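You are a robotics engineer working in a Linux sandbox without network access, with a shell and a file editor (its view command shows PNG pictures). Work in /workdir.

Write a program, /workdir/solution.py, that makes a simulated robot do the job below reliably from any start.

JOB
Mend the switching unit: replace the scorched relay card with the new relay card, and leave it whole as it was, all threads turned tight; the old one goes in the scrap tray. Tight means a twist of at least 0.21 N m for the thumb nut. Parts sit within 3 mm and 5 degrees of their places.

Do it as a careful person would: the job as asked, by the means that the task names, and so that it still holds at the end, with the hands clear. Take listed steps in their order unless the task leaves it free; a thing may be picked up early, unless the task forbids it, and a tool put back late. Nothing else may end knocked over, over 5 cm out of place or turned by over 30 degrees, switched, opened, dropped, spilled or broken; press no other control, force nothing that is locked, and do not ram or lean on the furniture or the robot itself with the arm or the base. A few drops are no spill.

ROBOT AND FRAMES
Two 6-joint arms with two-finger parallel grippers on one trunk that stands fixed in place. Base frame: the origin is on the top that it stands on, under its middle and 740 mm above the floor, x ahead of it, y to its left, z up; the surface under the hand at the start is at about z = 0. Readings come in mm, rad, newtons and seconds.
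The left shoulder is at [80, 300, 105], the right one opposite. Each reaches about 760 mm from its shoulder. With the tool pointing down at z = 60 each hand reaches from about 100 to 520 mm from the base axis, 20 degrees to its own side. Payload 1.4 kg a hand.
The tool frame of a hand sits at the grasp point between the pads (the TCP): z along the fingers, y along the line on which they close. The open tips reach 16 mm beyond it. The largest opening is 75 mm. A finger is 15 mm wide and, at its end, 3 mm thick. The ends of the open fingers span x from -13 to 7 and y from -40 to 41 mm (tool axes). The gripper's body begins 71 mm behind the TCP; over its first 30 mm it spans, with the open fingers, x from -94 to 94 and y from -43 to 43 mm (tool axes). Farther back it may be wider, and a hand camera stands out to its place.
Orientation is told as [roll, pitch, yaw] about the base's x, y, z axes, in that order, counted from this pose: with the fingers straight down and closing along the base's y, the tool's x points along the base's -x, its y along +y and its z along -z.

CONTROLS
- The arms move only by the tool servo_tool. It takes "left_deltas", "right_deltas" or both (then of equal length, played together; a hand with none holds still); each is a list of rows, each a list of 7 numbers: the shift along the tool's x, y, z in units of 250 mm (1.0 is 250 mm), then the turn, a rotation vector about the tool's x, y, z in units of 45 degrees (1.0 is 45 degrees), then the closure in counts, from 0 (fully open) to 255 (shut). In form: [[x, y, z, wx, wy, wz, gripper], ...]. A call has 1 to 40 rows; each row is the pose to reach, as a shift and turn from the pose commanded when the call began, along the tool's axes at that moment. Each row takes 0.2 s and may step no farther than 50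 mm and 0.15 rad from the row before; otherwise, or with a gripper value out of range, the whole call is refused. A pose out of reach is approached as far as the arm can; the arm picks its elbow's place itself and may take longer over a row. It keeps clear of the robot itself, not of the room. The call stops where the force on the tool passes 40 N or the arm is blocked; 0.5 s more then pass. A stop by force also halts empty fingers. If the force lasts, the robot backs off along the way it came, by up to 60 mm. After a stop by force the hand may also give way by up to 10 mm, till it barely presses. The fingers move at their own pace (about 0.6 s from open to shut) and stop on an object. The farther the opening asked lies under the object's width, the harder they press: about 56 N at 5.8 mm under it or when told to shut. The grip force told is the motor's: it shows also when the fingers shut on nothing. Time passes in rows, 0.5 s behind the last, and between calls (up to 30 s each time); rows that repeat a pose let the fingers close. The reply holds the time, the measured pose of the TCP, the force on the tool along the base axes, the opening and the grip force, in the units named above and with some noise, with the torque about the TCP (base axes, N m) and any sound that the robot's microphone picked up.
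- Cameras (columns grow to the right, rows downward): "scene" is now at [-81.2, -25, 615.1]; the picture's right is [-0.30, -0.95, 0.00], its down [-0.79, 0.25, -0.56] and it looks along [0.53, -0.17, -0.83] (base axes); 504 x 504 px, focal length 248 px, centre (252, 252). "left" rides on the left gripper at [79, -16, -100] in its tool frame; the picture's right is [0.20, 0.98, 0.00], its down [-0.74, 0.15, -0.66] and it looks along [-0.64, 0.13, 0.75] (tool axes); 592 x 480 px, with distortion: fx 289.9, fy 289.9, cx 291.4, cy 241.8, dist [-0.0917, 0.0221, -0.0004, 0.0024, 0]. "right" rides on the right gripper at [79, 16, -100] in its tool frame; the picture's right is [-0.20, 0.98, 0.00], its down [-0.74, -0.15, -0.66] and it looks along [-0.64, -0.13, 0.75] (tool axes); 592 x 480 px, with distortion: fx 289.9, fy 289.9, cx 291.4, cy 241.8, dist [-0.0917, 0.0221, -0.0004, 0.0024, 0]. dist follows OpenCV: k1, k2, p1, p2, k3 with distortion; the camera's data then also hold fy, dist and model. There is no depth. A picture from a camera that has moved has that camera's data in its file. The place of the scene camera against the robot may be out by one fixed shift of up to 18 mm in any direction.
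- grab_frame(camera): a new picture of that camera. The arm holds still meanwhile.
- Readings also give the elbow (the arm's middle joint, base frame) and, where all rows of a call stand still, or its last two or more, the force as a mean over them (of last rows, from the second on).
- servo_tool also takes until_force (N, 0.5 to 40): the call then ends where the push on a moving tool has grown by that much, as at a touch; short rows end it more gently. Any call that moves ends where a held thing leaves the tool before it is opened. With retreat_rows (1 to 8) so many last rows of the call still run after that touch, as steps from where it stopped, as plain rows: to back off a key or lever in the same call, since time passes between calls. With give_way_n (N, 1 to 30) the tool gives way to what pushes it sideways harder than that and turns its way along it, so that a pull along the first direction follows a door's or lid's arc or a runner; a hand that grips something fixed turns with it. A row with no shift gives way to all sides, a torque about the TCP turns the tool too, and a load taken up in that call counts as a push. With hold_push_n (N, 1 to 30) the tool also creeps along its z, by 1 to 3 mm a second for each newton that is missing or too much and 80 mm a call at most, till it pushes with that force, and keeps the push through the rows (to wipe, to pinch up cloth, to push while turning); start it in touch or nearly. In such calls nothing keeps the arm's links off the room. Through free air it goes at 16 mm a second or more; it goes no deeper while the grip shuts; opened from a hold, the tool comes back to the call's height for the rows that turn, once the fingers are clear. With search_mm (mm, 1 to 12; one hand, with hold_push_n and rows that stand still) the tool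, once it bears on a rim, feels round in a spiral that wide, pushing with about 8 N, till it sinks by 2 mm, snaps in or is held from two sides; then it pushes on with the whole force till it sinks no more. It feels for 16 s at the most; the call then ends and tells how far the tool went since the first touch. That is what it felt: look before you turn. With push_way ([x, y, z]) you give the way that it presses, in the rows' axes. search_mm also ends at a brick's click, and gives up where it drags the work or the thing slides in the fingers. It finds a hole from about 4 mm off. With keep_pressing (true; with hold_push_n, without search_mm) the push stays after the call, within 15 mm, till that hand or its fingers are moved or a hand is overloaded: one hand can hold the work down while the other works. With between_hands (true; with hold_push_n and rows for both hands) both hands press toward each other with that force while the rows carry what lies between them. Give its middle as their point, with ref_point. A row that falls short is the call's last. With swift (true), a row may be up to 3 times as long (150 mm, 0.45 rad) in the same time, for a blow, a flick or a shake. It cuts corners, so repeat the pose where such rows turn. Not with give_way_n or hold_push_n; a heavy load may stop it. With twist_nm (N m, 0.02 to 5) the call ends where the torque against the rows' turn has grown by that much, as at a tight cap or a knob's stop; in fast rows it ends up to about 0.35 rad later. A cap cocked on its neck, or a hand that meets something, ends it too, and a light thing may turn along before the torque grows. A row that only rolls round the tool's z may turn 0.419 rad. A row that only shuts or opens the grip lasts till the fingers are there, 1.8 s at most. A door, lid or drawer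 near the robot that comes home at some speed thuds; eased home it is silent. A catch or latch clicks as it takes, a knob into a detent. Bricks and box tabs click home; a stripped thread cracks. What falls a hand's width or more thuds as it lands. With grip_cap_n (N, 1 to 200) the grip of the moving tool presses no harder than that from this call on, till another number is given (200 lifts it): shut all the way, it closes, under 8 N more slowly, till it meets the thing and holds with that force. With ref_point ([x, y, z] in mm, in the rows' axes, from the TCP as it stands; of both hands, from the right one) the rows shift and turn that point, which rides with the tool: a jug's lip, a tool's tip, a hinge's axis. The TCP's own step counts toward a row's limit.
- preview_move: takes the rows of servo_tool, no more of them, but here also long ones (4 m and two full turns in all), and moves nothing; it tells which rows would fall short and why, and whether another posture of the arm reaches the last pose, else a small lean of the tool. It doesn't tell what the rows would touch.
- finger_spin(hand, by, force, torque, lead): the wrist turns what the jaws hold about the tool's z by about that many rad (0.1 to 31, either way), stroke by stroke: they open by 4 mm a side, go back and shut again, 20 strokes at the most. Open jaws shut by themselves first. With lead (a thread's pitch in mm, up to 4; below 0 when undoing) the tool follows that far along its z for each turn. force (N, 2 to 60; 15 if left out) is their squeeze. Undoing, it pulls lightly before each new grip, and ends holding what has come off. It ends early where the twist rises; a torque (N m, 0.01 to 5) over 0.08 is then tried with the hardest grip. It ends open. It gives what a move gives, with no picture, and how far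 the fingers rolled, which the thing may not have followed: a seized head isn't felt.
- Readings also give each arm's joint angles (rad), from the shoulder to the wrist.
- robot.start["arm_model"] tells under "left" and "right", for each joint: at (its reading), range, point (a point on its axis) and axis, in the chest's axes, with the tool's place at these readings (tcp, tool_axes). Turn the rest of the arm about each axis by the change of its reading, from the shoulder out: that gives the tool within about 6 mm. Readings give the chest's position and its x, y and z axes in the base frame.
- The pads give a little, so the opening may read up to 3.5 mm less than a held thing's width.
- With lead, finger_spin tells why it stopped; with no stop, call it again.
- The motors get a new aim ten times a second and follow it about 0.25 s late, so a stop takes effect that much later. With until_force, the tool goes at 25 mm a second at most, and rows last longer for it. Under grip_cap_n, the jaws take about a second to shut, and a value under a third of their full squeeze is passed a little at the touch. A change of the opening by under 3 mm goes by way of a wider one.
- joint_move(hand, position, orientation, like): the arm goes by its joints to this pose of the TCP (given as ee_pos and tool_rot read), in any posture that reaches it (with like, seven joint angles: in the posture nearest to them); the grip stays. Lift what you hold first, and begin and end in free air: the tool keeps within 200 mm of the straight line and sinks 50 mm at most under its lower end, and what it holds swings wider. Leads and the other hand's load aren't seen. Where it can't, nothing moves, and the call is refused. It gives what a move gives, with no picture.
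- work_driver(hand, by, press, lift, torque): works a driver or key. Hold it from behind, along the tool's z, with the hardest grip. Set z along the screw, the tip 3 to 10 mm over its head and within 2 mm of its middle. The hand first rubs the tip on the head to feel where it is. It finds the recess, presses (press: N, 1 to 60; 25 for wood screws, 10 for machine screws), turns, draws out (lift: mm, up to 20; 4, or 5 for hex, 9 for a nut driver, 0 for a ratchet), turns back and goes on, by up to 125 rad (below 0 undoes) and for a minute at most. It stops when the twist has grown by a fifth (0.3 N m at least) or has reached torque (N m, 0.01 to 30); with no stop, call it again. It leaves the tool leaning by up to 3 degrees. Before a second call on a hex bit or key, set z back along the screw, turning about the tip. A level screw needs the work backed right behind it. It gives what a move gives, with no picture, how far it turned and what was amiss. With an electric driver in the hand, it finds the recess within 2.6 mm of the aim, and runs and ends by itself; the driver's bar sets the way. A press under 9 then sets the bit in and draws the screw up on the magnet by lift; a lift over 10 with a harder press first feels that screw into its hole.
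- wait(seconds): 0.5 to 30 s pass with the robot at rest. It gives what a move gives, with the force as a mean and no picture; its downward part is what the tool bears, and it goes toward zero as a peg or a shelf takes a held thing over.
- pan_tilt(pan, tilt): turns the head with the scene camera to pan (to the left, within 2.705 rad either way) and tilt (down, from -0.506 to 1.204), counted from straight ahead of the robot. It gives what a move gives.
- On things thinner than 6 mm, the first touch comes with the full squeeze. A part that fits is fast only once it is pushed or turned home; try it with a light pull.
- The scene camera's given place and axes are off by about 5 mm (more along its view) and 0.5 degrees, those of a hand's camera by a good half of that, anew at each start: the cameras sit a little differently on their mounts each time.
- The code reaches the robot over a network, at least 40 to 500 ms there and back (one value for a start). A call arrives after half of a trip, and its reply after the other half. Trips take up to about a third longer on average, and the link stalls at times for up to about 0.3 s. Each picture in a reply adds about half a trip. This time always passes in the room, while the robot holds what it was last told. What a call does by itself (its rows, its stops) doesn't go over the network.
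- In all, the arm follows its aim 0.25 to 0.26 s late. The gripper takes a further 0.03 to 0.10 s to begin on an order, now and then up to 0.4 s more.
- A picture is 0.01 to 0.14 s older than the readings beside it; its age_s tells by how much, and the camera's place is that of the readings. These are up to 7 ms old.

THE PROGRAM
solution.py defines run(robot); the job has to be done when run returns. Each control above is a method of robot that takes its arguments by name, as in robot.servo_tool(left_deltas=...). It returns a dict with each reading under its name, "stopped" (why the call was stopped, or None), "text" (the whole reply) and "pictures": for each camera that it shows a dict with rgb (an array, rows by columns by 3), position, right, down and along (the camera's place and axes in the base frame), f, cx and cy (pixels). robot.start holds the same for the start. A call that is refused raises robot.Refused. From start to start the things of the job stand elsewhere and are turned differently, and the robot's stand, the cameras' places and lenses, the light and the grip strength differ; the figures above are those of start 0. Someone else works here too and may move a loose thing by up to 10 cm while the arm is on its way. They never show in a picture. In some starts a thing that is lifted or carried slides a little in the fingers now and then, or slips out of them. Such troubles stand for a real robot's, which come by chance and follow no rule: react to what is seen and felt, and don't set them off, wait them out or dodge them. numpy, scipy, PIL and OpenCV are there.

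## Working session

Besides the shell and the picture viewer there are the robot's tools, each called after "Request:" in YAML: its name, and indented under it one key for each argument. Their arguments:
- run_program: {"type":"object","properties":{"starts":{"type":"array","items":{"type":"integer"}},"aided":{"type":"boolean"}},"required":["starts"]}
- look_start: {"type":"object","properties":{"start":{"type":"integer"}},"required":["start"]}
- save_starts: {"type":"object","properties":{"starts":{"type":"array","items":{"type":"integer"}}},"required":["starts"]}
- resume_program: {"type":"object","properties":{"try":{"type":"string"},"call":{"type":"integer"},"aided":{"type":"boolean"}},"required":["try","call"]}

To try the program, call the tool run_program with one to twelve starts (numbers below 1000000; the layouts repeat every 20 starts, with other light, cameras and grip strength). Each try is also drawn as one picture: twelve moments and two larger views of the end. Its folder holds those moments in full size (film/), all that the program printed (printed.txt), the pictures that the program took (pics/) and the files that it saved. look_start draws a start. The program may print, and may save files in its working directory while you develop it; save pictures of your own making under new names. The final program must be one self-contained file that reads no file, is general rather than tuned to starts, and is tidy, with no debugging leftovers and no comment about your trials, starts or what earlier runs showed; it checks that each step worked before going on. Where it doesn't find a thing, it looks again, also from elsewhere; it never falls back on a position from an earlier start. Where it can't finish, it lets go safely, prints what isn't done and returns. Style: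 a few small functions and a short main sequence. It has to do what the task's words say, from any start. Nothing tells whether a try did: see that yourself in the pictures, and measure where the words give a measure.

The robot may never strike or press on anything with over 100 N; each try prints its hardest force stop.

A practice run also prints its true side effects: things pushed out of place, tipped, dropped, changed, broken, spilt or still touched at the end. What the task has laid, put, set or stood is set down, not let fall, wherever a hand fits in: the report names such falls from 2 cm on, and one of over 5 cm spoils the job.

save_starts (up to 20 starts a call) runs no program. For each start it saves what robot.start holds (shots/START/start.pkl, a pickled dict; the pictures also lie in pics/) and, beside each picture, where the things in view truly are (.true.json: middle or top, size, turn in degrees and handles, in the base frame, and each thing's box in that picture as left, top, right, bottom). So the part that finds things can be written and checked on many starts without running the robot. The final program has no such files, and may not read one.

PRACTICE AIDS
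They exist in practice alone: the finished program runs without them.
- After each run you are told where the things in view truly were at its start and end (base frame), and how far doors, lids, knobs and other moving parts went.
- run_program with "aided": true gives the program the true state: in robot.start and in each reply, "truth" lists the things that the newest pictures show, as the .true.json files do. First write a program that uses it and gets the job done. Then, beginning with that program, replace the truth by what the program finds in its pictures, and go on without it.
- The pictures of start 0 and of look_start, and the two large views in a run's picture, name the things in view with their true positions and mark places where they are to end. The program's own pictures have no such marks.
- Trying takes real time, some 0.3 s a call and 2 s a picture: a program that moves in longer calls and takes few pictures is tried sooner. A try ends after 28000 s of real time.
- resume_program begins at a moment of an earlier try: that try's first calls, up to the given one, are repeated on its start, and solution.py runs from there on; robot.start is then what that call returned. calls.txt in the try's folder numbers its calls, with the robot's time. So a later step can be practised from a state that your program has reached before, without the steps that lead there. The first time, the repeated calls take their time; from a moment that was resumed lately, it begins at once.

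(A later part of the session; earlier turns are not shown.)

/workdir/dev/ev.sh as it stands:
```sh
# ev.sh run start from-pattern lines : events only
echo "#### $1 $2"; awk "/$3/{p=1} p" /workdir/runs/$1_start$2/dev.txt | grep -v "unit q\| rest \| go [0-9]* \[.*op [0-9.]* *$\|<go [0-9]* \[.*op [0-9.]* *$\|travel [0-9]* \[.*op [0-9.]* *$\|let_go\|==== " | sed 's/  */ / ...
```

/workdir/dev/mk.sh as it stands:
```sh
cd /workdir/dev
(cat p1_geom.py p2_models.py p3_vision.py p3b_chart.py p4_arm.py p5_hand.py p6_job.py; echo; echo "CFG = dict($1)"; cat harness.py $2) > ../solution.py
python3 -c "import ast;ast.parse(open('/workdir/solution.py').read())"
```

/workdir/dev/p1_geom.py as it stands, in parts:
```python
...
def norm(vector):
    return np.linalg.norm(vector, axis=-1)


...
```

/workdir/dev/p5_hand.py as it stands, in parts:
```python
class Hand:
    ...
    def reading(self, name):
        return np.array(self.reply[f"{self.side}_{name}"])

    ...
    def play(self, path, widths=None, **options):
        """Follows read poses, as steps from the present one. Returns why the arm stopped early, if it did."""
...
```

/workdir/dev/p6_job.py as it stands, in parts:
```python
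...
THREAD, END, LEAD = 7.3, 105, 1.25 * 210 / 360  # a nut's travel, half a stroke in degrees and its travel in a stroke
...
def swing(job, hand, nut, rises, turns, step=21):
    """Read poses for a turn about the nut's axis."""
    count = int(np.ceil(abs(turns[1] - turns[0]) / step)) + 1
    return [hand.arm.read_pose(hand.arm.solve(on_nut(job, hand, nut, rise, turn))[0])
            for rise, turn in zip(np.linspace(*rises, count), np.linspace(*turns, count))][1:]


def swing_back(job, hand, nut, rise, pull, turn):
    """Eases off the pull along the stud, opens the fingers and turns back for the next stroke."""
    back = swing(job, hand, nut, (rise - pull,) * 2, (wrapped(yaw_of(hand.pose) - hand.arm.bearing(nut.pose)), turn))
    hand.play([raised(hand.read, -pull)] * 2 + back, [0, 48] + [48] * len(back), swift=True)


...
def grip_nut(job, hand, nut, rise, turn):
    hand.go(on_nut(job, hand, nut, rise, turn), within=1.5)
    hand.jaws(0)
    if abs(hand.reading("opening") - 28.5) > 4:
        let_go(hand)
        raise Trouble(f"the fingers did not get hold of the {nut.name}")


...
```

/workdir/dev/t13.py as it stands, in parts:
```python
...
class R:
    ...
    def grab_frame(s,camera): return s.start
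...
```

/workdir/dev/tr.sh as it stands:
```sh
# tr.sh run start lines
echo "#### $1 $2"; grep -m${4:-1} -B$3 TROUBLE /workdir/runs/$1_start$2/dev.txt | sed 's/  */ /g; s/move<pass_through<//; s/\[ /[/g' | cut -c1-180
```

Request:
run_program:
  starts: [140,141,142,143,144,145,146,147,148,149,150,151]
  aided: true

```text
start 140: the program ran to its end; ended at 1047 s after 579 calls; force stops 0; side effects: none; picture: runs/024_start140/film.png
truly, at the start (base frame, mm): relay card middle [286.0, 124.0, 18.0], turned 172.0 degrees; clear guard middle [238.0, -92.0, 68.0], turned -90.0 degrees; link plug middle [238.0, -40.0, 50.0], turned -90.0 degrees; thumb nut middle [238.0, 6.0, 79.0], turned -90.0 degrees; link plug middle [238.0, -144.0, 50.0], turned -90.0 degrees; thumb nut middle [238.0, -190.0, 79.0], turned -90.0 degrees; scorched relay card middle [238.0, -92.0, 41.0], turned -90.0 degrees; scrap tray top [285.0, -374.0, 4.0], turned -117.0 degrees; scrap tray middle [285.0, -374.0, 15.0], turned -117.0 degrees; leaflet middle [494.0, -28.0, 133.0], turned -83.0 degrees
truly, at the end (base frame, mm): relay card middle [238.0, -92.0, 41.0], turned -90.0 degrees; clear guard middle [239.0, -92.0, 67.0], turned -90.0 degrees; link plug middle [238.0, -40.0, 50.0], turned -90.0 degrees; thumb nut middle [238.0, 6.0, 79.0], turned -64.0 degrees; link plug middle [238.0, -144.0, 50.0], turned -90.0 degrees; thumb nut middle [238.0, -190.0, 79.0], turned 25.0 degrees; scorched relay card middle [284.0, -375.0, 15.0], turned -118.0 degrees; scrap tray top [285.0, -374.0, 4.0], turned -117.0 degrees; scrap tray middle [285.0, -374.0, 15.0], turned -117.0 degrees; leaflet middle [494.0, -28.0, 133.0], turned -83.0 degrees
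Mishap: the guard slipped out of the fingers.
The switching unit is mended.
calls 579 pics 111 real 834 cpu 85 last step 16

start 141: the program ran to its end; ended at 487 s after 228 calls; force stops 3, the hardest at 42 N; side effects: none; picture: runs/024_start141/film.png
truly, at the start (base frame, mm): relay card middle [403.0, 280.0, 17.0], turned -56.0 degrees; clear guard middle [338.0, 8.0, 68.0], turned -90.0 degrees; link plug middle [338.0, 60.0, 50.0], turned -90.0 degrees; thumb nut middle [338.0, 106.0, 79.0], turned -90.0 degrees; link plug middle [338.0, -44.0, 50.0], turned -90.0 degrees; thumb nut middle [338.0, -90.0, 79.0], turned -90.0 degrees; scorched relay card middle [338.0, 8.0, 41.0], turned -90.0 degrees; scrap tray top [200.0, -209.0, 4.0], turned -98.0 degrees; scrap tray middle [200.0, -209.0, 15.0], turned -98.0 degrees; leaflet middle [577.0, -123.0, 133.0], turned -97.0 degrees
truly, at the end (base frame, mm): relay card middle [403.0, 280.0, 17.0], turned -56.0 degrees; clear guard middle [252.0, 7.0, 4.0], turned -90.0 degrees; link plug middle [338.0, 60.0, 50.0], turned -90.0 degrees; thumb nut middle [231.0, 197.0, 8.0], turned 40.0 degrees; link plug middle [338.0, -44.0, 50.0], turned -90.0 degrees; thumb nut middle [339.0, -178.0, 8.0], turned -89.0 degrees; scorched relay card middle [338.0, 8.0, 41.0], turned -90.0 degrees; scrap tray top [200.0, -209.0, 4.0], turned -98.0 degrees; scrap tray middle [200.0, -209.0, 15.0], turned -98.0 degrees; leaflet middle [577.0, -123.0, 133.0], turned -97.0 degrees
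Mishap: the guard slipped out of the fingers.
Mishap: the left hand was held up on its way.
Mishap: the right hand was held up on its way.
Mishap: the right hand was held up on its way.
Mishap: the left hand did not get to its place.
Mishap: the left hand was held up on its way.
Mishap: the right hand was held up on its way.
Mishap: there is no safe way to move the guard.
Not done: taking off the guard; taking off the left link plug; taking off the right link plug; scrapping the scorched relay card; putting in the new relay card; putting in the left link plug; putting in the right link plug; putting in the guard; screwing on the left thumb nut; screwing on the right thumb nut; finding the unit, the tray and the new card
calls 228 pics 37 real 654 cpu 117 last step 6

start 142: the program ran to its end; ended at 1314 s after 632 calls; force stops 0; side effects: none; picture: runs/024_start142/film.png
truly, at the start (base frame, mm): relay card middle [426.0, 234.0, 11.0], turned 112.0 degrees; clear guard middle [338.0, 58.0, 68.0], turned -90.0 degrees; link plug middle [338.0, 110.0, 50.0], turned -90.0 degrees; thumb nut middle [338.0, 156.0, 79.0], turned -90.0 degrees; link plug middle [338.0, 6.0, 50.0], turned -90.0 degrees; thumb nut middle [338.0, -40.0, 79.0], turned -90.0 degrees; scorched relay card middle [338.0, 58.0, 41.0], turned -90.0 degrees; scrap tray top [223.0, -201.0, 4.0], turned -72.0 degrees; scrap tray middle [223.0, -201.0, 15.0], turned -72.0 degrees; leaflet middle [618.0, 71.0, 133.0], turned -89.0 degrees
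truly, at the end (base frame, mm): relay card middle [338.0, 58.0, 41.0], turned -90.0 degrees; clear guard middle [338.0, 58.0, 67.0], turned -90.0 degrees; link plug middle [338.0, 110.0, 50.0], turned -90.0 degrees; thumb nut middle [338.0, 156.0, 79.0], turned 11.0 degrees; link plug middle [338.0, 6.0, 50.0], turned -90.0 degrees; thumb nut middle [338.0, -40.0, 79.0], turned -91.0 degrees; scorched relay card middle [222.0, -200.0, 15.0], turned -72.0 degrees; scrap tray top [223.0, -201.0, 4.0], turned -72.0 degrees; scrap tray middle [223.0, -201.0, 15.0], turned -72.0 degrees
Mishap: the guard slipped out of the fingers.
The switching unit is mended.
calls 632 pics 125 real 953 cpu 96 last step 16

start 143: the program ran to its end; ended at 972 s after 614 calls; force stops 0; side effects: none; picture: runs/024_start143/film.png
truly, at the start (base frame, mm): relay card middle [271.0, 212.0, 13.0], turned 8.0 degrees; clear guard middle [338.0, 58.0, 68.0], turned -90.0 degrees; link plug middle [338.0, 110.0, 50.0], turned -90.0 degrees; thumb nut middle [338.0, 156.0, 79.0], turned -90.0 degrees; link plug middle [338.0, 6.0, 50.0], turned -90.0 degrees; thumb nut middle [338.0, -40.0, 79.0], turned -90.0 degrees; scorched relay card middle [338.0, 58.0, 41.0], turned -90.0 degrees; scrap tray top [247.0, -194.0, 4.0], turned -95.0 degrees; scrap tray middle [247.0, -194.0, 15.0], turned -95.0 degrees; leaflet middle [568.0, 3.0, 133.0], turned -75.0 degrees
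truly, at the end (base frame, mm): relay card middle [338.0, 58.0, 41.0], turned -90.0 degrees; clear guard middle [339.0, 59.0, 67.0], turned -90.0 degrees; link plug middle [338.0, 110.0, 50.0], turned -90.0 degrees; thumb nut middle [338.0, 156.0, 79.0], turned -169.0 degrees; link plug middle [338.0, 6.0, 50.0], turned -90.0 degrees; thumb nut middle [338.0, -40.0, 79.0], turned 146.0 degrees; scorched relay card middle [245.0, -195.0, 15.0], turned -96.0 degrees; scrap tray top [247.0, -194.0, 4.0], turned -95.0 degrees; scrap tray middle [247.0, -194.0, 15.0], turned -95.0 degrees; leaflet middle [568.0, 3.0, 133.0], turned -75.0 degrees
Mishap: the right thumb nut slipped out of the fingers.
Mishap: the guard slipped out of the fingers.
The switching unit is mended.
calls 614 pics 122 real 815 cpu 82 last step 16

start 144: the program ran to its end; ended at 1438 s after 805 calls; force stops 0; side effects: none; picture: runs/024_start144/film.png
truly, at the start (base frame, mm): relay card middle [296.0, 238.0, 13.0], turned 103.0 degrees; clear guard middle [238.0, -92.0, 68.0], turned -90.0 degrees; link plug middle [238.0, -40.0, 50.0], turned -90.0 degrees; thumb nut middle [238.0, 6.0, 79.0], turned -90.0 degrees; link plug middle [238.0, -144.0, 50.0], turned -90.0 degrees; thumb nut middle [238.0, -190.0, 79.0], turned -90.0 degrees; scorched relay card middle [238.0, -92.0, 41.0], turned -90.0 degrees; scrap tray middle [191.0, -411.0, 15.0], turned -92.0 degrees; leaflet middle [448.0, -72.0, 133.0], turned -100.0 degrees
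truly, at the end (base frame, mm): relay card middle [238.0, -92.0, 41.0], turned -90.0 degrees; clear guard middle [238.0, -91.0, 67.0], turned -90.0 degrees; link plug middle [238.0, -40.0, 50.0], turned -90.0 degrees; thumb nut middle [238.0, 6.0, 79.0], turned 179.0 degrees; link plug middle [238.0, -144.0, 50.0], turned -91.0 degrees; thumb nut middle [238.0, -190.0, 79.0], turned -155.0 degrees; scorched relay card middle [190.0, -410.0, 15.0], turned -92.0 degrees; scrap tray top [191.0, -411.0, 4.0], turned -92.0 degrees; scrap tray middle [191.0, -411.0, 15.0], turned -92.0 degrees; leaflet middle [448.0, -72.0, 133.0], turned -100.0 degrees
Mishap: the left thumb nut slipped out of the fingers.
Mishap: the left thumb nut slipped out of the fingers.
Mishap: the left thumb nut slipped out of the fingers.
Mishap: the left thumb nut slipped out of the fingers.
Mishap: the right hand cannot get the right link plug into its seat.
Mishap: the right hand cannot get the right link plug into its seat.
Mishap: the guard slipped out of the fingers.
The switching unit is mended.
calls 805 pics 174 real 1084 cpu 148 last step 16

start 145: the program ran to its end; ended at 1093 s after 533 calls; force stops 0; side effects: none; picture: runs/024_start145/film.png
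truly, at the start (base frame, mm): relay card middle [145.0, 167.0, 13.0], turned 139.0 degrees; clear guard middle [238.0, -92.0, 68.0], turned -90.0 degrees; link plug middle [238.0, -40.0, 50.0], turned -90.0 degrees; thumb nut middle [238.0, 6.0, 79.0], turned -90.0 degrees; link plug middle [238.0, -144.0, 50.0], turned -90.0 degrees; thumb nut middle [238.0, -190.0, 79.0], turned -90.0 degrees; scorched relay card middle [238.0, -92.0, 41.0], turned -90.0 degrees; scrap tray top [269.0, -361.0, 4.0], turned -115.0 degrees; scrap tray middle [269.0, -361.0, 15.0], turned -115.0 degrees; leaflet middle [467.0, 32.0, 133.0], turned -82.0 degrees
truly, at the end (base frame, mm): relay card middle [238.0, -92.0, 41.0], turned -90.0 degrees; clear guard middle [339.0, -143.0, 4.0], turned -82.0 degrees; link plug middle [238.0, -40.0, 50.0], turned -89.0 degrees; thumb nut middle [309.0, 84.0, 8.0], turned 6.0 degrees; link plug middle [238.0, -144.0, 51.0], turned -90.0 degrees; thumb nut middle [416.0, -212.0, 8.0], turned -4.0 degrees; scorched relay card middle [268.0, -363.0, 15.0], turned -115.0 degrees; scrap tray top [269.0, -361.0, 4.0], turned -115.0 degrees; scrap tray middle [269.0, -361.0, 15.0], turned -115.0 degrees; leaflet middle [467.0, 32.0, 133.0], turned -82.0 degrees
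Mishap: the left hand did not get to its place.
Mishap: the left hand was held up on its way.
Mishap: the guard slipped out of the fingers.
Mishap: the guard is nowhere to be seen.
Mishap: the left hand did not get hold of the guard.
Mishap: the right hand did not get hold of the guard.
Mishap: the right hand did not get hold of the guard.
Mishap: the left hand did not get hold of the guard.
Mishap: the guard is no longer where it was.
Mishap: the left hand did not get to its place.
Mishap: the left hand was held up on its way.
Not done: putting in the guard; screwing on the left thumb nut; screwing on the right thumb nut; finding the unit, the tray and the new card
calls 533 pics 120 real 938 cpu 196 last step 13

start 146: the program ran to its end; ended at 966 s after 572 calls; force stops 0; side effects: none; picture: runs/024_start146/film.png
truly, at the start (base frame, mm): relay card middle [266.0, 337.0, 13.0], turned 109.0 degrees; clear guard middle [338.0, 58.0, 68.0], turned -90.0 degrees; link plug middle [338.0, 110.0, 50.0], turned -90.0 degrees; thumb nut middle [338.0, 156.0, 79.0], turned -90.0 degrees; link plug middle [338.0, 6.0, 50.0], turned -90.0 degrees; thumb nut middle [338.0, -40.0, 79.0], turned -90.0 degrees; scorched relay card middle [338.0, 58.0, 41.0], turned -90.0 degrees; scrap tray top [357.0, -264.0, 4.0], turned -96.0 degrees; scrap tray middle [357.0, -264.0, 15.0], turned -96.0 degrees; leaflet middle [602.0, 38.0, 133.0], turned -90.0 degrees
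truly, at the end (base frame, mm): relay card middle [338.0, 58.0, 41.0], turned -90.0 degrees; clear guard middle [338.0, 59.0, 67.0], turned -90.0 degrees; link plug middle [338.0, 110.0, 50.0], turned -90.0 degrees; thumb nut middle [338.0, 156.0, 79.0], turned 7.0 degrees; link plug middle [338.0, 6.0, 50.0], turned -90.0 degrees; thumb nut middle [338.0, -40.0, 79.0], turned 38.0 degrees; scorched relay card middle [356.0, -263.0, 15.0], turned -96.0 degrees; scrap tray top [357.0, -264.0, 4.0], turned -96.0 degrees; scrap tray middle [357.0, -264.0, 15.0], turned -96.0 degrees
Mishap: the guard slipped out of the fingers.
Mishap: the guard is no longer where it was.
The switching unit is mended.
calls 572 pics 114 real 821 cpu 83 last step 16

start 147: the program ran to its end; ended at 628 s after 252 calls; force stops 3, the hardest at 46 N; side effects: none; picture: runs/024_start147/film.png
truly, at the start (base frame, mm): relay card middle [299.0, 432.0, 17.0], turned -144.0 degrees; clear guard middle [338.0, 108.0, 68.0], turned -90.0 degrees; link plug middle [338.0, 160.0, 50.0], turned -90.0 degrees; thumb nut middle [338.0, 206.0, 79.0], turned -90.0 degrees; link plug middle [338.0, 56.0, 50.0], turned -90.0 degrees; thumb nut middle [338.0, 10.0, 79.0], turned -90.0 degrees; scorched relay card middle [338.0, 108.0, 41.0], turned -90.0 degrees; scrap tray top [332.0, -217.0, 4.0], turned -97.0 degrees; scrap tray middle [332.0, -217.0, 15.0], turned -97.0 degrees; leaflet middle [545.0, 100.0, 133.0], turned -85.0 degrees
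truly, at the end (base frame, mm): relay card middle [299.0, 432.0, 17.0], turned -144.0 degrees; clear guard middle [246.0, 111.0, 4.0], turned -91.0 degrees; link plug middle [338.0, 160.0, 50.0], turned -90.0 degrees; thumb nut middle [264.0, 286.0, 8.0], turned 66.0 degrees; link plug middle [338.0, 56.0, 50.0], turned -90.0 degrees; thumb nut middle [230.0, -64.0, 8.0], turned 37.0 degrees; scorched relay card middle [338.0, 108.0, 41.0], turned -90.0 degrees; scrap tray top [332.0, -217.0, 4.0], turned -97.0 degrees; scrap tray middle [332.0, -217.0, 15.0], turned -97.0 degrees
Mishap: the guard slipped out of the fingers.
Mishap: the right hand did not get to its place.
Mishap: the right hand was held up on its way.
Mishap: the left hand was held up on its way.
Mishap: the left hand was held up on its way.
Mishap: the right hand did not get to its place.
Mishap: the right hand was held up on its way.
Mishap: the left hand was held up on its way.
Not done: taking off the guard; taking off the left link plug; taking off the right link plug; scrapping the scorched relay card; putting in the new relay card; putting in the left link plug; putting in the right link plug; putting in the guard; screwing on the left thumb nut; screwing on the right thumb nut; finding the unit, the tray and the new card
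calls 252 pics 40 real 702 cpu 122 last step 6

start 148: the program ran to its end; ended at 1106 s after 576 calls; force stops 0; side effects: none; picture: runs/024_start148/film.png
truly, at the start (base frame, mm): relay card middle [264.0, 292.0, 13.0], turned -165.0 degrees; clear guard middle [338.0, 108.0, 68.0], turned -90.0 degrees; link plug middle [338.0, 160.0, 50.0], turned -90.0 degrees; thumb nut middle [338.0, 206.0, 79.0], turned -90.0 degrees; link plug middle [338.0, 56.0, 50.0], turned -90.0 degrees; thumb nut middle [338.0, 10.0, 79.0], turned -90.0 degrees; scorched relay card middle [338.0, 108.0, 41.0], turned -90.0 degrees; scrap tray top [265.0, -210.0, 4.0], turned -86.0 degrees; scrap tray middle [265.0, -210.0, 15.0], turned -86.0 degrees; leaflet middle [572.0, 53.0, 133.0], turned -94.0 degrees
truly, at the end (base frame, mm): relay card middle [339.0, 108.0, 41.0], turned -90.0 degrees; clear guard middle [337.0, 108.0, 67.0], turned -90.0 degrees; link plug middle [338.0, 160.0, 50.0], turned -90.0 degrees; thumb nut middle [338.0, 206.0, 79.0], turned 39.0 degrees; link plug middle [338.0, 56.0, 50.0], turned -90.0 degrees; thumb nut middle [338.0, 10.0, 79.0], turned 27.0 degrees; scorched relay card middle [265.0, -212.0, 15.0], turned -86.0 degrees; scrap tray top [265.0, -210.0, 4.0], turned -86.0 degrees; scrap tray middle [265.0, -210.0, 15.0], turned -86.0 degrees; leaflet middle [572.0, 53.0, 133.0], turned -94.0 degrees
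Mishap: the guard slipped out of the fingers.
The switching unit is mended.
calls 576 pics 114 real 863 cpu 81 last step 16

start 149: the program ran to its end; ended at 976 s after 575 calls; force stops 0; side effects: none; picture: runs/024_start149/film.png
truly, at the start (base frame, mm): relay card middle [242.0, 345.0, 14.0], turned 73.0 degrees; clear guard middle [288.0, 8.0, 68.0], turned -90.0 degrees; link plug middle [288.0, 60.0, 50.0], turned -90.0 degrees; thumb nut middle [288.0, 106.0, 79.0], turned -90.0 degrees; link plug middle [288.0, -44.0, 50.0], turned -90.0 degrees; thumb nut middle [288.0, -90.0, 79.0], turned -90.0 degrees; scorched relay card middle [288.0, 8.0, 41.0], turned -90.0 degrees; scrap tray top [256.0, -299.0, 4.0], turned -110.0 degrees; scrap tray middle [256.0, -299.0, 15.0], turned -110.0 degrees; leaflet middle [503.0, 46.0, 133.0], turned -97.0 degrees
truly, at the end (base frame, mm): relay card middle [288.0, 8.0, 41.0], turned -90.0 degrees; clear guard middle [287.0, 8.0, 67.0], turned -90.0 degrees; link plug middle [288.0, 60.0, 50.0], turned -90.0 degrees; thumb nut middle [288.0, 106.0, 79.0], turned 26.0 degrees; link plug middle [288.0, -44.0, 50.0], turned -90.0 degrees; thumb nut middle [288.0, -90.0, 79.0], turned 19.0 degrees; scorched relay card middle [257.0, -299.0, 15.0], turned -110.0 degrees; scrap tray top [256.0, -299.0, 4.0], turned -110.0 degrees; scrap tray middle [256.0, -299.0, 15.0], turned -110.0 degrees; leaflet middle [503.0, 46.0, 133.0], turned -97.0 degrees
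Mishap: the guard slipped out of the fingers.
Mishap: the right thumb nut is no longer where it was.
The switching unit is mended.
calls 575 pics 115 real 816 cpu 82 last step 16

start 150: the program ran to its end; ended at 1033 s after 600 calls; force stops 0; side effects: none; picture: runs/024_start150/film.png
truly, at the start (base frame, mm): relay card middle [414.0, 264.0, 11.0], turned 44.0 degrees; clear guard middle [338.0, 58.0, 68.0], turned -90.0 degrees; link plug middle [338.0, 110.0, 50.0], turned -90.0 degrees; thumb nut middle [338.0, 156.0, 79.0], turned -90.0 degrees; link plug middle [338.0, 6.0, 50.0], turned -90.0 degrees; thumb nut middle [338.0, -40.0, 79.0], turned -90.0 degrees; scorched relay card middle [338.0, 58.0, 41.0], turned -90.0 degrees; scrap tray top [245.0, -184.0, 4.0], turned -92.0 degrees; scrap tray middle [245.0, -184.0, 15.0], turned -92.0 degrees; leaflet middle [606.0, 74.0, 133.0], turned -88.0 degrees
truly, at the end (base frame, mm): relay card middle [338.0, 58.0, 41.0], turned -90.0 degrees; clear guard middle [337.0, 57.0, 67.0], turned -90.0 degrees; link plug middle [338.0, 110.0, 50.0], turned -90.0 degrees; thumb nut middle [338.0, 156.0, 79.0], turned -6.0 degrees; link plug middle [338.0, 6.0, 50.0], turned -90.0 degrees; thumb nut middle [338.0, -40.0, 79.0], turned -24.0 degrees; scorched relay card middle [244.0, -186.0, 15.0], turned -92.0 degrees; scrap tray top [245.0, -184.0, 4.0], turned -92.0 degrees; scrap tray middle [245.0, -184.0, 15.0], turned -92.0 degrees
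Mishap: the guard slipped out of the fingers.
Mishap: the guard is no longer where it was.
The switching unit is mended.
calls 600 pics 120 real 841 cpu 86 last step 16

start 151: the program ran to its end; ended at 1055 s after 609 calls; force stops 0; side effects: none; picture: runs/024_start151/film.png
truly, at the start (base frame, mm): relay card middle [206.0, 112.0, 18.0], turned -163.0 degrees; clear guard middle [238.0, -92.0, 68.0], turned -90.0 degrees; link plug middle [238.0, -40.0, 50.0], turned -90.0 degrees; thumb nut middle [238.0, 6.0, 79.0], turned -90.0 degrees; link plug middle [238.0, -144.0, 50.0], turned -90.0 degrees; thumb nut middle [238.0, -190.0, 79.0], turned -90.0 degrees; scorched relay card middle [238.0, -92.0, 41.0], turned -90.0 degrees; scrap tray top [309.0, -384.0, 4.0], turned -71.0 degrees; scrap tray middle [309.0, -384.0, 15.0], turned -71.0 degrees; leaflet middle [476.0, -29.0, 133.0], turned -75.0 degrees
truly, at the end (base frame, mm): relay card middle [238.0, -92.0, 41.0], turned -90.0 degrees; clear guard middle [239.0, -91.0, 67.0], turned -90.0 degrees; link plug middle [238.0, -40.0, 50.0], turned -90.0 degrees; thumb nut middle [238.0, 6.0, 79.0], turned 12.0 degrees; link plug middle [238.0, -144.0, 50.0], turned -90.0 degrees; thumb nut middle [238.0, -190.0, 79.0], turned 10.0 degrees; scorched relay card middle [308.0, -385.0, 15.0], turned 108.0 degrees; scrap tray top [309.0, -384.0, 4.0], turned -71.0 degrees; scrap tray middle [309.0, -384.0, 15.0], turned -71.0 degrees; leaflet middle [476.0, -29.0, 133.0], turned -75.0 degrees
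Mishap: the guard slipped out of the fingers.
Mishap: the right hand did not get hold of the guard.
The switching unit is mended.
calls 609 pics 118 real 892 cpu 107 last step 16
```

```bash
cd /workdir/dev && sh tr.sh 024 143 6; sh tr.sh 024 144 5 4; grep -n "cannot get" ../runs/024_start144/dev.txt
```

```text
#### 024 143
150 t291 R swing_back<unscrew<lay_aside 12 [358.5 -41.3 97.2 0.7 0. -63.4] F [-3.0, -1.6, -1.9] Mz 0.06 op 48.0 
151 t291 R go 1 [358.9 -42.8 98.1 0.3 -0. -64. ] F [-0.9, -0.4, -0.2] Mz 0.04 op 48.0 
152 t292 R jaws<grip_nut<unscrew 1 [359.6 -42.9 98. 0.3 -0.1 -64.2] F [-2.0, -0.6, -0.3] Mz -0.04 op 28.6 
153 t296 R unscrew<lay_aside 10 [341. -29.3 97.3 -0.2 -5.3 145.7] F [-0.1, -0.6, -0.3] Mz -0.02 op 0.0 stopped in row 10 (right hand): the held thing left the tool; the commanded p
154 t297 R unscrew<lay_aside 3 [342.7 -29.1 111.3 -0.5 -5. 145.7] F [-2.0, -1.4, -2.9] Mz -0.01 op 0.0 
155 t298 R go 5 [360.6 -43.5 121.3 -0.2 0.5 145.2] F [0.8, 1.0, 0.2] Mz 0.02 op 0.0 
!!!! TROUBLE the right thumb nut slipped out of the fingers
#### 024 144
84 t177 R go 1 [246.8 -12.1 98.5 0.2 0.1 -48.1] F [1.9, 3.5, 0.7] Mz 0.02 op 47.6 
85 t179 R jaws<grip_nut<unscrew 1 [247.6 -11.9 98.4 0.1 0.2 -48.2] F [-0.9, -1.1, -0.5] Mz 0.01 op 27.9 
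86 t182 R unscrew<lay_aside 10 [225.6 -4.3 98.6 -0.1 -4.8 162.3] F [-0.2, 0.0, 0.4] Mz 0.03 op 0.0 stopped in row 10 (right hand): the held thing left the tool; the commanded pose 
87 t183 R unscrew<lay_aside 3 [226.7 -3.5 112. -0.3 -4.5 162.3] F [-0.4, -2.4, -1.6] Mz -0.01 op 0.0 
88 t185 R go 5 [249.1 -12.2 122.2 -0.1 0.4 161.9] F [-1.0, -0.5, 0.3] Mz -0.03 op 0.0 
!!!! TROUBLE the left thumb nut slipped out of the fingers
--
104 t228 R go 1 [246.7 -12. 99.2 -0.1 -0. -48.3] F [-1.7, -2.5, -0.5] Mz -0.04 op 48.1 
105 t229 R jaws<grip_nut<unscrew 1 [246.9 -12.2 99.2 -0.1 -0.1 -48.2] F [-1.0, -0.3, -0.6] Mz 0.02 op 27.8 
106 t231 R unscrew<lay_aside 10 [227.4 -32.7 108.7 2.4 6.2 64.6] F [-2.2, -2.9, -1.3] Mz 0.06 op 0.3 stopped in row 7 (right hand): the held thing left the tool; the commanded pose
107 t232 R unscrew<lay_aside 3 [230.8 -26.4 117.9 1.9 4.3 64.8] F [3.8, 5.7, 0.8] Mz 0.02 op 0.3 
108 t236 R go 17 [248.7 -12.6 121.2 0.6 -0.1 161.5] F [1.1, 4.0, -0.1] Mz -0.05 op 0.3 
!!!! TROUBLE the left thumb nut slipped out of the fingers
--
124 t286 R go 1 [247. -12.2 97. -0.2 -0.2 -47.7] F [-1.6, -1.8, 0.1] Mz -0.04 op 47.6 
125 t287 R jaws<grip_nut<unscrew 1 [247.2 -12.2 96.9 -0.1 -0.2 -47.8] F [0.1, 0.8, 0.7] Mz 0.02 op 28.7 
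126 t289 R unscrew<lay_aside 10 [271. -9.4 97.2 -1.8 -5.2 25.3] F [2.2, 3.6, 2.2] Mz 0.06 op 0.0 stopped in row 6 (right hand): the held thing left the tool; the commanded pose is 
127 t290 R unscrew<lay_aside 3 [268.1 -13.5 112.7 -2.1 -4.2 25.3] F [-4.0, -5.5, -2.2] Mz 0.03 op 0.0 
128 t296 R go 23 [244.7 -11.6 118. 0.2 -1.1 162.1] F [-2.4, -5.1, -3.2] Mz -0.08 op 0.0 
!!!! TROUBLE the left thumb nut slipped out of the fingers
--
142 t338 R go 1 [246.1 -12.1 98.4 -0.1 0. -48.3] F [1.6, 1.7, 0.9] Mz 0.03 op 47.8 
143 t340 R jaws<grip_nut<unscrew 1 [246. -11.9 97.4 0.1 0.1 -48.3] F [-0.5, -0.4, 0.6] Mz -0.01 op 28.4 
144 t342 R unscrew<lay_aside 10 [268.1 2.2 97.6 -1.3 -6.2 38.3] F [1.7, 2.1, 0.7] Mz 0.08 op 0.0 stopped in row 6 (right hand): the held thing left the tool; the commanded pose is 
145 t343 R unscrew<lay_aside 3 [265.5 -3.2 113. -1.6 -5. 38.3] F [-2.3, -1.9, -0.9] Mz 0.0 op 0.0 
146 t348 R go 21 [246.6 -12.6 119.4 0.1 -0.5 161.7] F [2.9, 8.3, 3.8] Mz -0.04 op 0.0 
!!!! TROUBLE the left thumb nut slipped out of the fingers
736:!!!! TROUBLE the right hand cannot get the right link plug into its seat
857:!!!! TROUBLE the right hand cannot get the right link plug into its seat
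```

```bash
cd /workdir/dev && awk '/step 12/{p=1} p' ../runs/024_start144/dev.txt | grep -v "unit q\| rest " | sed 's/  */ /g; s/move<pass_through<//; s/\[ /[/g' | cut -c1-170 | head -42
```

```text
==== step 12 put_in right link plug call 399 real 703 cpu 101
400 t800 L rest 15 [285.8 258.9 169.8 -0.2 -2.8 -10.1] F [2.7, -1.6, 2.5] Mz -0.06 op 39.2 
401 t806 R travel 24 [226.7 -300.7 120.5 -0.2 -0.2 89. ] F [5.3, -0.4, 4.0] Mz -0.09 op 75.2 
402 t807 R go 3 [227.6 -300.9 78.8 -1. -0.5 89.4] F [-0.8, 1.2, 3.6] Mz -0.05 op 75.2 
403 PIC 84 right look<close_look<pick<put_in
 right link plug q0.75 n110 [-16.4 -191.5 -1.1 -0.5 -2.1 -0.2] d [0.9 -0.1 -0.3 -0.5 -1.3 -0. ] err [1.1 0.6 -1.1] true yaw 0.0 tilt 0
 plan right link plug 8.5 right [-0. -0. 27.8 0. 0. 90. ] [246.2 -161.8 37. -0. 0. -0.2]
404 t809 R go 3 [229.4 -301.1 46.8 -2.4 0.6 89.8] F [0.3, -0.9, 3.1] Mz 0.07 op 41.1 
405 PIC 85 right look<reach_round<pick<put_in
 right link plug q0.83 n122 [-15.9 -191. -1.1 -0.5 -2.3 -0.5] d [0.5 0.5 0. -0. -0.2 -0.2] err [1.6 1.1 -1.1] true yaw 0.0 tilt 0
406 t811 R go 3 [228.1 -299.5 26.6 -2.2 0.6 89.5] F [-0.2, -1.2, 0.8] Mz 0.01 op 41.1 
407 t812 R go 1 [228.5 -300.4 26.6 -2.1 0.8 89.4] F [0.3, 0.8, 0.3] Mz -0.02 op 41.1 
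408 t813 R jaws<take_hold<pick 1 [235.6 -299.3 26.7 -4. 0.7 88.9] F [4.1, 0.2, 0.5] Mz -0.14 op 23.0 
409 PIC 86 right look<take_hold<pick<put_in
 right link plug q0.50 n62 [-15.5 -192.5 0. -0.6 -2.1 -0.4] d [0.4 -1.5 1.1 -0.1 0.2 0.1] err [-7. 0.7 -0.9] true yaw -1.0 tilt 5
 right link plug q0.51 n63 [-15.5 -193.3 0.9 -1.2 -2.3 -0.5] d [0.4 -2.3 2. -0.7 0. -0. ] err [-7. -0.1 -0.1] true yaw -1.0 tilt 5
410 t816 R go 5 [230.4 -303. 43.4 -2.4 1.3 88.9] F [-0.8, -0.2, -1.8] Mz 0.0 op 23.0 
411 t817 R go 2 [232.8 -298.9 46.2 -3.2 0.6 89.2] F [0.4, -0.8, -1.4] Mz 0.07 op 23.0 
412 t820 R travel 11 [252.5 -160.5 133.1 -2.2 -0.2 89.2] F [-1.3, -2.1, -2.2] Mz 0.07 op 23.0 
413 t821 R go 4 [254.7 -156.8 88.2 -2.5 -0.4 89.3] F [1.3, 0.2, 1.0] Mz 0.01 op 23.0 
414 t822 R go 1 [252.8 -158.9 84.8 -1.9 0.2 89.3] F [-0.2, -0.6, 0.5] Mz -0.01 op 23.0 
415 PIC 87 right look<line_up<put_in
 right link plug q0.61 n62 [0.3 -51.9 58.5 -0.3 0. -0.1] d [0. -0.1 0.2 -0.2 0. -0.1] err [-6.7 0.1 -0.4] true yaw 0.0 tilt 2
 right link plug q0.62 n63 [0.2 -52.1 58.7 -0.4 0.1 -0.3] d [-0. -0.2 0.3 -0.3 0.1 -0.3] err [-6.8 0. -0.3] true yaw 0.0 tilt 2
416 t823 R go 1 [252.6 -159.4 74.1 -2. 0.1 89.3] F [1.3, -0.7, 1.7] Mz 0.02 op 23.0 
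417 t824 R go 1 [252.3 -158.9 72.7 -1.7 0.1 89.6] F [0.8, 0.2, 0.1] Mz -0.01 op 23.0 
418 t825 R go 1 [252.6 -158.5 72.4 -1.7 -0.1 89.4] F [0.7, 0.9, 0.2] Mz -0.02 op 23.0 
419 PIC 88 right look<line_up<put_in
 right link plug q0.58 n63 [0.1 -51.3 46. 0.1 0.1 -0. ] d [0.1 0.2 -0.1 0.1 -0.1 -0. ] err [-5.9 0.7 0. ] true yaw 0.0 tilt 2
 right link plug q0.66 n71 [0.7 -51. 45.6 0.3 -1.1 -0.1] d [0.8 0.4 -0.5 0.3 -1.3 -0.1] err [-5.5 1. -0.4] true yaw 0.0 tilt 2
420 t827 R go 1 [251.4 -159.8 71.7 -1.7 0. 89.6] F [1.2, 0.7, -0.3] Mz -0.01 op 23.0 
421 t828 R go 1 [251.3 -160.3 71.9 -1.6 0.2 89.5] F [0.3, 0.4, -0.5] Mz -0.01 op 23.0 
422 t828 R go 1 [254.1 -157.5 74.8 -2.1 -0.3 89.5] F [-1.1, -0.5, -1.0] Mz -0.02 op 23.0 
423 PIC 89 right look<line_up<put_in
 right link plug q0.60 n62 [1.7 -50.2 48.5 0.4 -0.4 -0.1] d [-0. -0.1 0.1 0. -0. -0.1] err [-6.4 -0.3 -0.4] true yaw 0.0 tilt 2
 right link plug q0.60 n62 [1.8 -50.3 48.6 0.3 -0.6 -0.2] d [-0. -0.2 0.3 -0. -0.2 -0.2] err [-6.4 -0.4 -0.3] true yaw 0.0 tilt 2
424 t830 R go 1 [253.8 -158.2 75.2 -2. -0.3 89.5] F [0.6, 1.2, 0.4] Mz -0.02 op 22.9 
425 t831 R go 1 [253.3 -158.2 75.1 -1.9 -0.3 89.5] F [-0.1, 0.0, 0.0] Mz -0.03 op 22.9 
426 t832 R go 1 [250.9 -160.2 71.8 -1.4 0.5 89.6] F [0.9, 0.5, 0.5] Mz -0.02 op 22.9 
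427 PIC 90 right look<line_up<put_in
 right link plug q0.63 n64 [-1.7 -53.6 45.9 -0.5 0.2 0.1] d [0. -0.2 0.3 -0.1 -0.1 -0. ] err [-6.7 0.5 -0.1] true yaw 0.0 tilt 2
 right link plug q0.70 n69 [-1.7 -55.1 47.3 -1.5 -0.4 -0.1] d [0. -1.7 1.7 -1. -0.7 -0.1] err [-6.8 -0.8 1.3] true yaw 0.0 tilt 2
```

```bash
cd /workdir/dev && awk '/step 4/{p=1} /step 5/{p=0} p' ../runs/024_start144/dev.txt | grep "unscrew<lay_aside [0-9]\|nut q\|identify\|PIC\|jaws" | grep -v swing_back | sed 's/  */ /g; s/move<pass_through<//; s/\[ /[/g; s/<lay_aside//' | cut -c1-150 | head -70; ls ../runs/024_start144/; grep -n "^86\|^ *86" ../runs/024_start144/calls.txt | cut -c1-400
```

```text
27 PIC 9 scene survey<persist
30 PIC 10 right look<rise_of<unscrew
 left thumb nut q1.00 n98 [0.1 97.9 72.1 0. -0.2 -0. ] d [0.1 -0.1 -3.5 0. -0.2 -0. ] err [0. -0.1 0.2] true yaw 0.0 tilt 0
33 PIC 11 right look<rise_of<unscrew
 left thumb nut q0.99 n97 [0.2 98.2 72.8 0.1 0.5 0. ] d [0.2 0.2 -2.9 0.1 0.5 -0. ] err [0.3 0.2 0.9] true yaw 0.0 tilt 0
37 t88 R jaws<grip_nut<unscrew 1 [247. -11.4 93.3 0.2 -0.1 -47.9] F [-1.2, -1.8, -0.2] Mz 0.01 op 29.0 
38 t90 R unscrew 10 [247. -10.7 94.5 0. -0.5 161.6] F [2.1, 4.1, 3.7] Mz -0.08 op 29.0 
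41 t96 R jaws<grip_nut<unscrew 1 [247.2 -11.7 92.4 0.3 0.1 -48.3] F [1.7, 1.3, 0.4] Mz 0.09 op 28.2 
42 t98 R unscrew 10 [247.6 -10.9 93.8 -0.1 -0.4 161.6] F [5.1, 7.3, 4.9] Mz -0.07 op 27.8 
45 t104 R jaws<grip_nut<unscrew 1 [246.9 -11.2 92.3 0.4 -0.2 -47.7] F [0.7, 0.4, 1.2] Mz 0.02 op 27.5 
46 t107 R unscrew 10 [248.8 -11.6 93.5 0.3 -0.3 161.3] F [3.5, 6.8, -0.1] Mz -0.12 op 27.1 
50 t113 R jaws<grip_nut<unscrew 1 [247.5 -11.8 95.1 0.2 -0. -48.2] F [-1.6, 0.9, -0.4] Mz 0.03 op 28.8 
51 t116 R unscrew 10 [248.4 -11.3 96.2 -0.1 -0.3 161.6] F [4.0, 8.5, 3.4] Mz -0.12 op 28.8 
55 t122 R jaws<grip_nut<unscrew 1 [247.2 -11.8 94.3 0.2 -0.1 -48.3] F [-0.8, -0.1, -0.2] Mz -0.02 op 28.0 
56 t125 R unscrew 10 [247.7 -11. 95.5 0.1 -0.4 161.5] F [3.5, 5.5, 2.3] Mz -0.1 op 27.9 
59 t131 R jaws<grip_nut<unscrew 1 [247.4 -11.9 95.6 0.3 0.2 -47.8] F [-0.2, 1.5, 1.0] Mz -0.03 op 27.0 
60 t133 R unscrew 10 [247.6 -11. 96.8 -0.1 -0.2 161.4] F [3.9, 7.3, 1.0] Mz -0.11 op 27.2 
63 t139 R jaws<grip_nut<unscrew 1 [246.8 -11.3 96. 0.4 0.1 -48. ] F [2.6, 2.7, 0.5] Mz 0.03 op 28.4 
64 t142 R unscrew 10 [247.6 -11.2 96.9 0.2 -0.4 161.8] F [1.9, 3.7, 0.0] Mz -0.1 op 28.4 
68 t149 R jaws<grip_nut<unscrew 1 [247.4 -12. 98.1 0.2 0.1 -48.2] F [-1.2, -0.8, 0.5] Mz -0.02 op 28.4 
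69 t152 R unscrew 10 [247.2 -10.8 99.4 0.2 -0.5 161.6] F [3.4, 5.9, 5.1] Mz -0.06 op 28.4 
74 t159 R jaws<grip_nut<unscrew 1 [247. -11.5 99.8 0.2 0.2 -48.3] F [4.0, 5.0, 2.1] Mz -0.1 op 26.9 
75 t162 R unscrew 10 [248.4 -11.3 100.5 -0.1 0.2 161.4] F [1.4, 1.0, 0.8] Mz -0.07 op 26.8 
76 t163 R unscrew 3 [247.8 -12.3 100.7 1. 0. 161.4] F [-0.4, -3.8, -8.9] Mz -0.06 op 26.7 
79 t168 R jaws<grip_nut<unscrew 1 [246.6 -10.7 98.6 0.4 0.1 -47.9] F [-0.6, -0.5, -0.1] Mz 0.02 op 28.5 
80 t171 R unscrew 10 [248.8 -11.1 99.8 0. -0.2 161.6] F [3.5, 8.0, 4.8] Mz -0.1 op 28.5 
81 t172 R unscrew 3 [248.2 -12.9 100.3 0.7 -0.3 161.6] F [-1.9, -6.3, -12.3] Mz -0.04 op 28.5 
85 t179 R jaws<grip_nut<unscrew 1 [247.6 -11.9 98.4 0.1 0.2 -48.2] F [-0.9, -1.1, -0.5] Mz 0.01 op 27.9 
86 t182 R unscrew 10 [225.6 -4.3 98.6 -0.1 -4.8 162.3] F [-0.2, 0.0, 0.4] Mz 0.03 op 0.0 stopped in row 10 (right hand): the held thing left the tool;
87 t183 R unscrew 3 [226.7 -3.5 112. -0.3 -4.5 162.3] F [-0.4, -2.4, -1.6] Mz -0.01 op 0.0 
90 PIC 12 scene survey<charts<search<search
93 PIC 13 left look<look_at<search<search
 identify True trace [-3.1 99.8 85. ] [(array([0., 98., 86.]), -17.0, 0), (array([0., -98., 79.]), -90.0, 0)]
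 left thumb nut q0.68 n69 [3.1 94.2 73.5 0.6 0.1 -107.8] d [-0. -0. 0. -0. -0. 0.] err [3. -3.8 -5.4] true yaw 73.0 tilt 0
95 PIC 14 scene survey<persist
98 PIC 15 right look<rise_of<unscrew
 left thumb nut q0.95 n93 [-0.2 98. 78.9 -0.2 -0.6 0. ] d [-0.2 -0. 3.2 -0.2 -0.6 -0. ] err [-0.2 0. -0. ] true yaw 73.0 tilt 0
101 PIC 16 right look<rise_of<unscrew
 left thumb nut q0.99 n97 [0.2 97.9 79.6 0.5 0.4 0. ] d [0.2 -0.1 4. 0.5 0.4 -0. ] err [0.3 -0.1 0.7] true yaw 73.0 tilt 0
105 t229 R jaws<grip_nut<unscrew 1 [246.9 -12.2 99.2 -0.1 -0.1 -48.2] F [-1.0, -0.3, -0.6] Mz 0.02 op 27.8 
106 t231 R unscrew 10 [227.4 -32.7 108.7 2.4 6.2 64.6] F [-2.2, -2.9, -1.3] Mz 0.06 op 0.3 stopped in row 7 (right hand): the held thing left the tool
107 t232 R unscrew 3 [230.8 -26.4 117.9 1.9 4.3 64.8] F [3.8, 5.7, 0.8] Mz 0.02 op 0.3 
110 PIC 17 scene survey<charts<search<search
113 PIC 18 left look<look_at<search<search
 identify True trace [-3.3 99.6 85. ] [(array([0., 98., 86.]), -8.0, 0), (array([0., -98., 79.]), -90.0, 0)]
 left thumb nut q0.91 n91 [-3.5 98.1 83.5 -1. -0.2 -108.1] d [0. -0. -0. 0. 0. 0.] err [-3.4 0.1 4.6] true yaw 82.0 tilt 0
115 PIC 19 scene survey<persist
118 PIC 20 right look<rise_of<unscrew
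 left thumb nut q0.95 n92 [-0.1 98. 78.6 -0.2 -0.5 0. ] d [-0.1 -0. 2.9 -0.2 -0.5 -0. ] err [-0.2 0. -0.3] true yaw 82.0 tilt 0
121 PIC 21 right look<rise_of<unscrew
 left thumb nut q1.00 n98 [0.2 97.9 79.5 0.5 0.5 0. ] d [0.2 -0.1 3.9 0.5 0.5 -0. ] err [0.2 -0.2 0.6] true yaw 82.0 tilt 0
125 t287 R jaws<grip_nut<unscrew 1 [247.2 -12.2 96.9 -0.1 -0.2 -47.8] F [0.1, 0.8, 0.7] Mz 0.02 op 28.7 
126 t289 R unscrew 10 [271. -9.4 97.2 -1.8 -5.2 25.3] F [2.2, 3.6, 2.2] Mz 0.06 op 0.0 stopped in row 6 (right hand): the held thing left the tool; th
127 t290 R unscrew 3 [268.1 -13.5 112.7 -2.1 -4.2 25.3] F [-4.0, -5.5, -2.2] Mz 0.03 op 0.0 
130 PIC 22 scene survey<charts<search<search
133 PIC 23 left look<look_at<search<search
 identify True trace [-3.1 99.8 85. ] [(array([0., 98., 86.]), -9.0, 0), (array([0., -98., 79.]), -90.0, 0)]
 left thumb nut q0.67 n68 [3.2 94.2 73.5 0.6 0.2 -107.6] d [-0. -0. 0. -0. -0. 0.] err [3.1 -3.8 -5.4] true yaw 81.0 tilt 0
135 PIC 24 scene survey<persist
138 PIC 25 right look<rise_of<unscrew
 left thumb nut q0.95 n92 [-0.2 98. 79.2 -0.2 -0.7 0. ] d [-0.2 0. 3.6 -0.2 -0.6 -0. ] err [-0.3 0. 0.3] true yaw 81.0 tilt 0
140 PIC 26 right look<rise_of<unscrew
 left thumb nut q1.00 n98 [0.1 97.8 79.3 0.6 0.3 0. ] d [0.1 -0.2 3.6 0.6 0.3 -0. ] err [0.2 -0.3 0.4] true yaw 81.0 tilt 0
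143 t340 R jaws<grip_nut<unscrew 1 [246. -11.9 97.4 0.1 0.1 -48.3] F [-0.5, -0.4, 0.6] Mz -0.01 op 28.4 
144 t342 R unscrew 10 [268.1 2.2 97.6 -1.3 -6.2 38.3] F [1.7, 2.1, 0.7] Mz 0.08 op 0.0 stopped in row 6 (right hand): the held thing left the tool; th
145 t343 R unscrew 3 [265.5 -3.2 113. -1.6 -5. 38.3] F [-2.3, -1.9, -0.9] Mz 0.0 op 0.0 
148 PIC 27 scene survey<charts<search<search
151 PIC 28 left look<look_at<search<search
 identify True trace [-3.1 99.8 85. ] [(array([0., 98., 86.]), -23.0, 0), (array([0., -98., 79.]), -90.0, 0)]
 left thumb nut q0.70 n71 [3. 94. 73.5 0.1 0.6 -168.1] d [-0. -0. 0. -0. -0. 0.] err [2.9 -4. -5.4] true yaw 67.0 tilt 0
calls.txt
dev.txt
film
film.png
log.pkl
pics
printed.txt
solution.py
start.pkl
states.pkl
86:86 182.1 s servo_tool
```

```bash
cd /workdir/dev && cat > t31.py <<'EOF'
import re,glob,sys,collections,numpy as np
D=collections.defaultdict(list)
for f in [f for r in sys.argv[1:] for f in sorted(glob.glob('/workdir/runs/%s_*/dev.txt'%r))]:
    prev=None
    for l in open(f):
        m=re.match(r'(\d+) t\d+ [LR] (\S+) \d+ \[(.*?)\]',l)
        if not m: continue
        p=np.array(m.group(3).split(),float)
        if m.group(2).startswith('jaws') or m.group(2).startswith('unscrew'): D[m.group(2)[:14]].append((round(np.linalg.norm((p-prev)[:2]),1),f.split('/')[3][2:].replace('_start',':'),m.group(1)))
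        prev=p
for k,v in D.items(): v.sort(); print(k,len(v),np.percentile([x[0] for x in v],[50,90,99]),*['%s@%s#%s'%x for x in v[-7:]])
EOF
python3 t31.py 017 019 020 021 023 024; grep -l "unscrew.*left the tool" ../runs/*/dev.txt
cat > x_nut.py <<'EOF'

def probe(job):
    hand, nut = job.hands[1], job.nuts[0]; hand.reply = job.robot.robot.start; hand.width = 0; hand.resting = False
    for T in swing(job, hand, nut, (7.6, 7.6 + LEAD), (-END, END)):
        hand.play([T])
        if hand.reading('opening') < 20: break
    job.robot.grab_frame(camera='right')
    for k in range(3):
        swing_back(job, hand, nut, 7.6, 0, -END)
        grip_nut(job, hand, nut, 7.6, -END)
        job.robot.grab_frame(camera='right')
        hand.play(swing(job, hand, nut, (7.6, 7.6 + LEAD), (-END, END)), swift=True)
        if hand.reading('opening') < 20: job.robot.grab_frame(camera='right'); break
def extra(job, steps): return [('probe', probe)]
EOF
sh mk.sh "resume=(24,144,0), pic=16" x_nut.py
```

```text
jaws<get_beari 437 [0.3   0.9   1.464] 1.4@3:129#18 1.4@9:100#21 1.5@3:139#8 1.5@9:102#18 1.7@0:100#8 1.7@0:104#11 1.8@3:133#8
jaws<grip_nut< 2939 [0.7 1.4 2.1] 2.7@0:111#150 2.8@9:111#127 3.0@0:111#141 3.2@7:34#119 3.2@7:34#123 3.5@7:34#114 3.9@7:34#147
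unscrew<lay_as 1894 [1.1   2.3   4.507] 6.2@1:125#78 7.2@4:144#107 23.0@4:143#153 23.3@4:144#86 24.0@4:144#126 26.2@4:144#144 28.3@4:144#106
jaws<let_go<se 148 [0.4   1.3   3.212] 1.9@9:102#175 2.3@7:12#274 2.4@7:34#192 2.7@9:100#181 3.0@9:101#179 3.4@7:25#182 4.1@7:20#177
jaws<take_hold 728 [0.5   1.2   3.792] 6.6@4:145#467 7.2@4:144#408 8.3@0:119#414 10.2@4:145#445 11.5@4:151#382 13.2@4:145#457 19.0@4:145#488
jaws<let_go<pu 383 [0.9 2.1 3.1] 2.9@9:102#324 3.0@1:124#403 3.1@0:119#402 3.1@7:26#312 3.2@1:121#373 3.5@3:130#353 3.7@4:144#372
jaws<let_go<sc 122 [1.3   2.09  2.458] 2.2@0:111#492 2.2@1:111#456 2.2@1:128#441 2.2@7:7#526 2.3@1:123#443 2.5@0:113#639 2.5@3:137#446
jaws<let_go<lo 301 [0.4 1.2 3.3] 2.5@1:124#251 2.7@0:104#409 3.1@3:136#182 3.3@1:127#171 4.0@0:104#432 5.9@0:104#232 6.3@3:133#215
jaws<let_go<ta 12 [2.35  7.45  8.145] 2.3@4:145#468 2.4@0:104#383 2.8@4:145#446 4.7@4:151#383 5.2@4:145#458 7.7@4:145#489 8.2@0:119#416
../runs/024_start143/dev.txt
../runs/024_start144/dev.txt
```

Request:
resume_program:
  try: "024_start144"
  call: 105
  aided: true

```text
start 144: the program ran to its end; ended at 281 s after 31 calls; force stops 0; side effects: su nut0 is still touched; picture: runs/025_start144/film.png
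truly, at the start (base frame, mm): relay card middle [296.0, 238.0, 13.0], turned 103.0 degrees; clear guard middle [238.0, -92.0, 68.0], turned -90.0 degrees; link plug middle [238.0, -40.0, 50.0], turned -90.0 degrees; thumb nut middle [238.0, 6.0, 79.0], turned -90.0 degrees; link plug middle [238.0, -144.0, 50.0], turned -90.0 degrees; thumb nut middle [238.0, -190.0, 79.0], turned -90.0 degrees; scorched relay card middle [238.0, -92.0, 41.0], turned -90.0 degrees; scrap tray middle [191.0, -411.0, 15.0], turned -92.0 degrees; leaflet middle [448.0, -72.0, 133.0], turned -100.0 degrees
truly, at the end (base frame, mm): relay card middle [296.0, 238.0, 13.0], turned 103.0 degrees; clear guard middle [238.0, -92.0, 68.0], turned -90.0 degrees; link plug middle [238.0, -40.0, 50.0], turned -90.0 degrees; thumb nut middle [210.0, -455.0, 155.0], turned -34.0 degrees; link plug middle [238.0, -144.0, 50.0], turned -90.0 degrees; thumb nut middle [238.0, -190.0, 79.0], turned -90.0 degrees; scorched relay card middle [238.0, -92.0, 41.0], turned -90.0 degrees; scrap tray top [191.0, -411.0, 4.0], turned -92.0 degrees; scrap tray middle [191.0, -411.0, 15.0], turned -92.0 degrees; leaflet middle [448.0, -72.0, 133.0], turned -100.0 degrees
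The switching unit is mended.
calls 132 pics 4 real 112 cpu 2 last step 1
```

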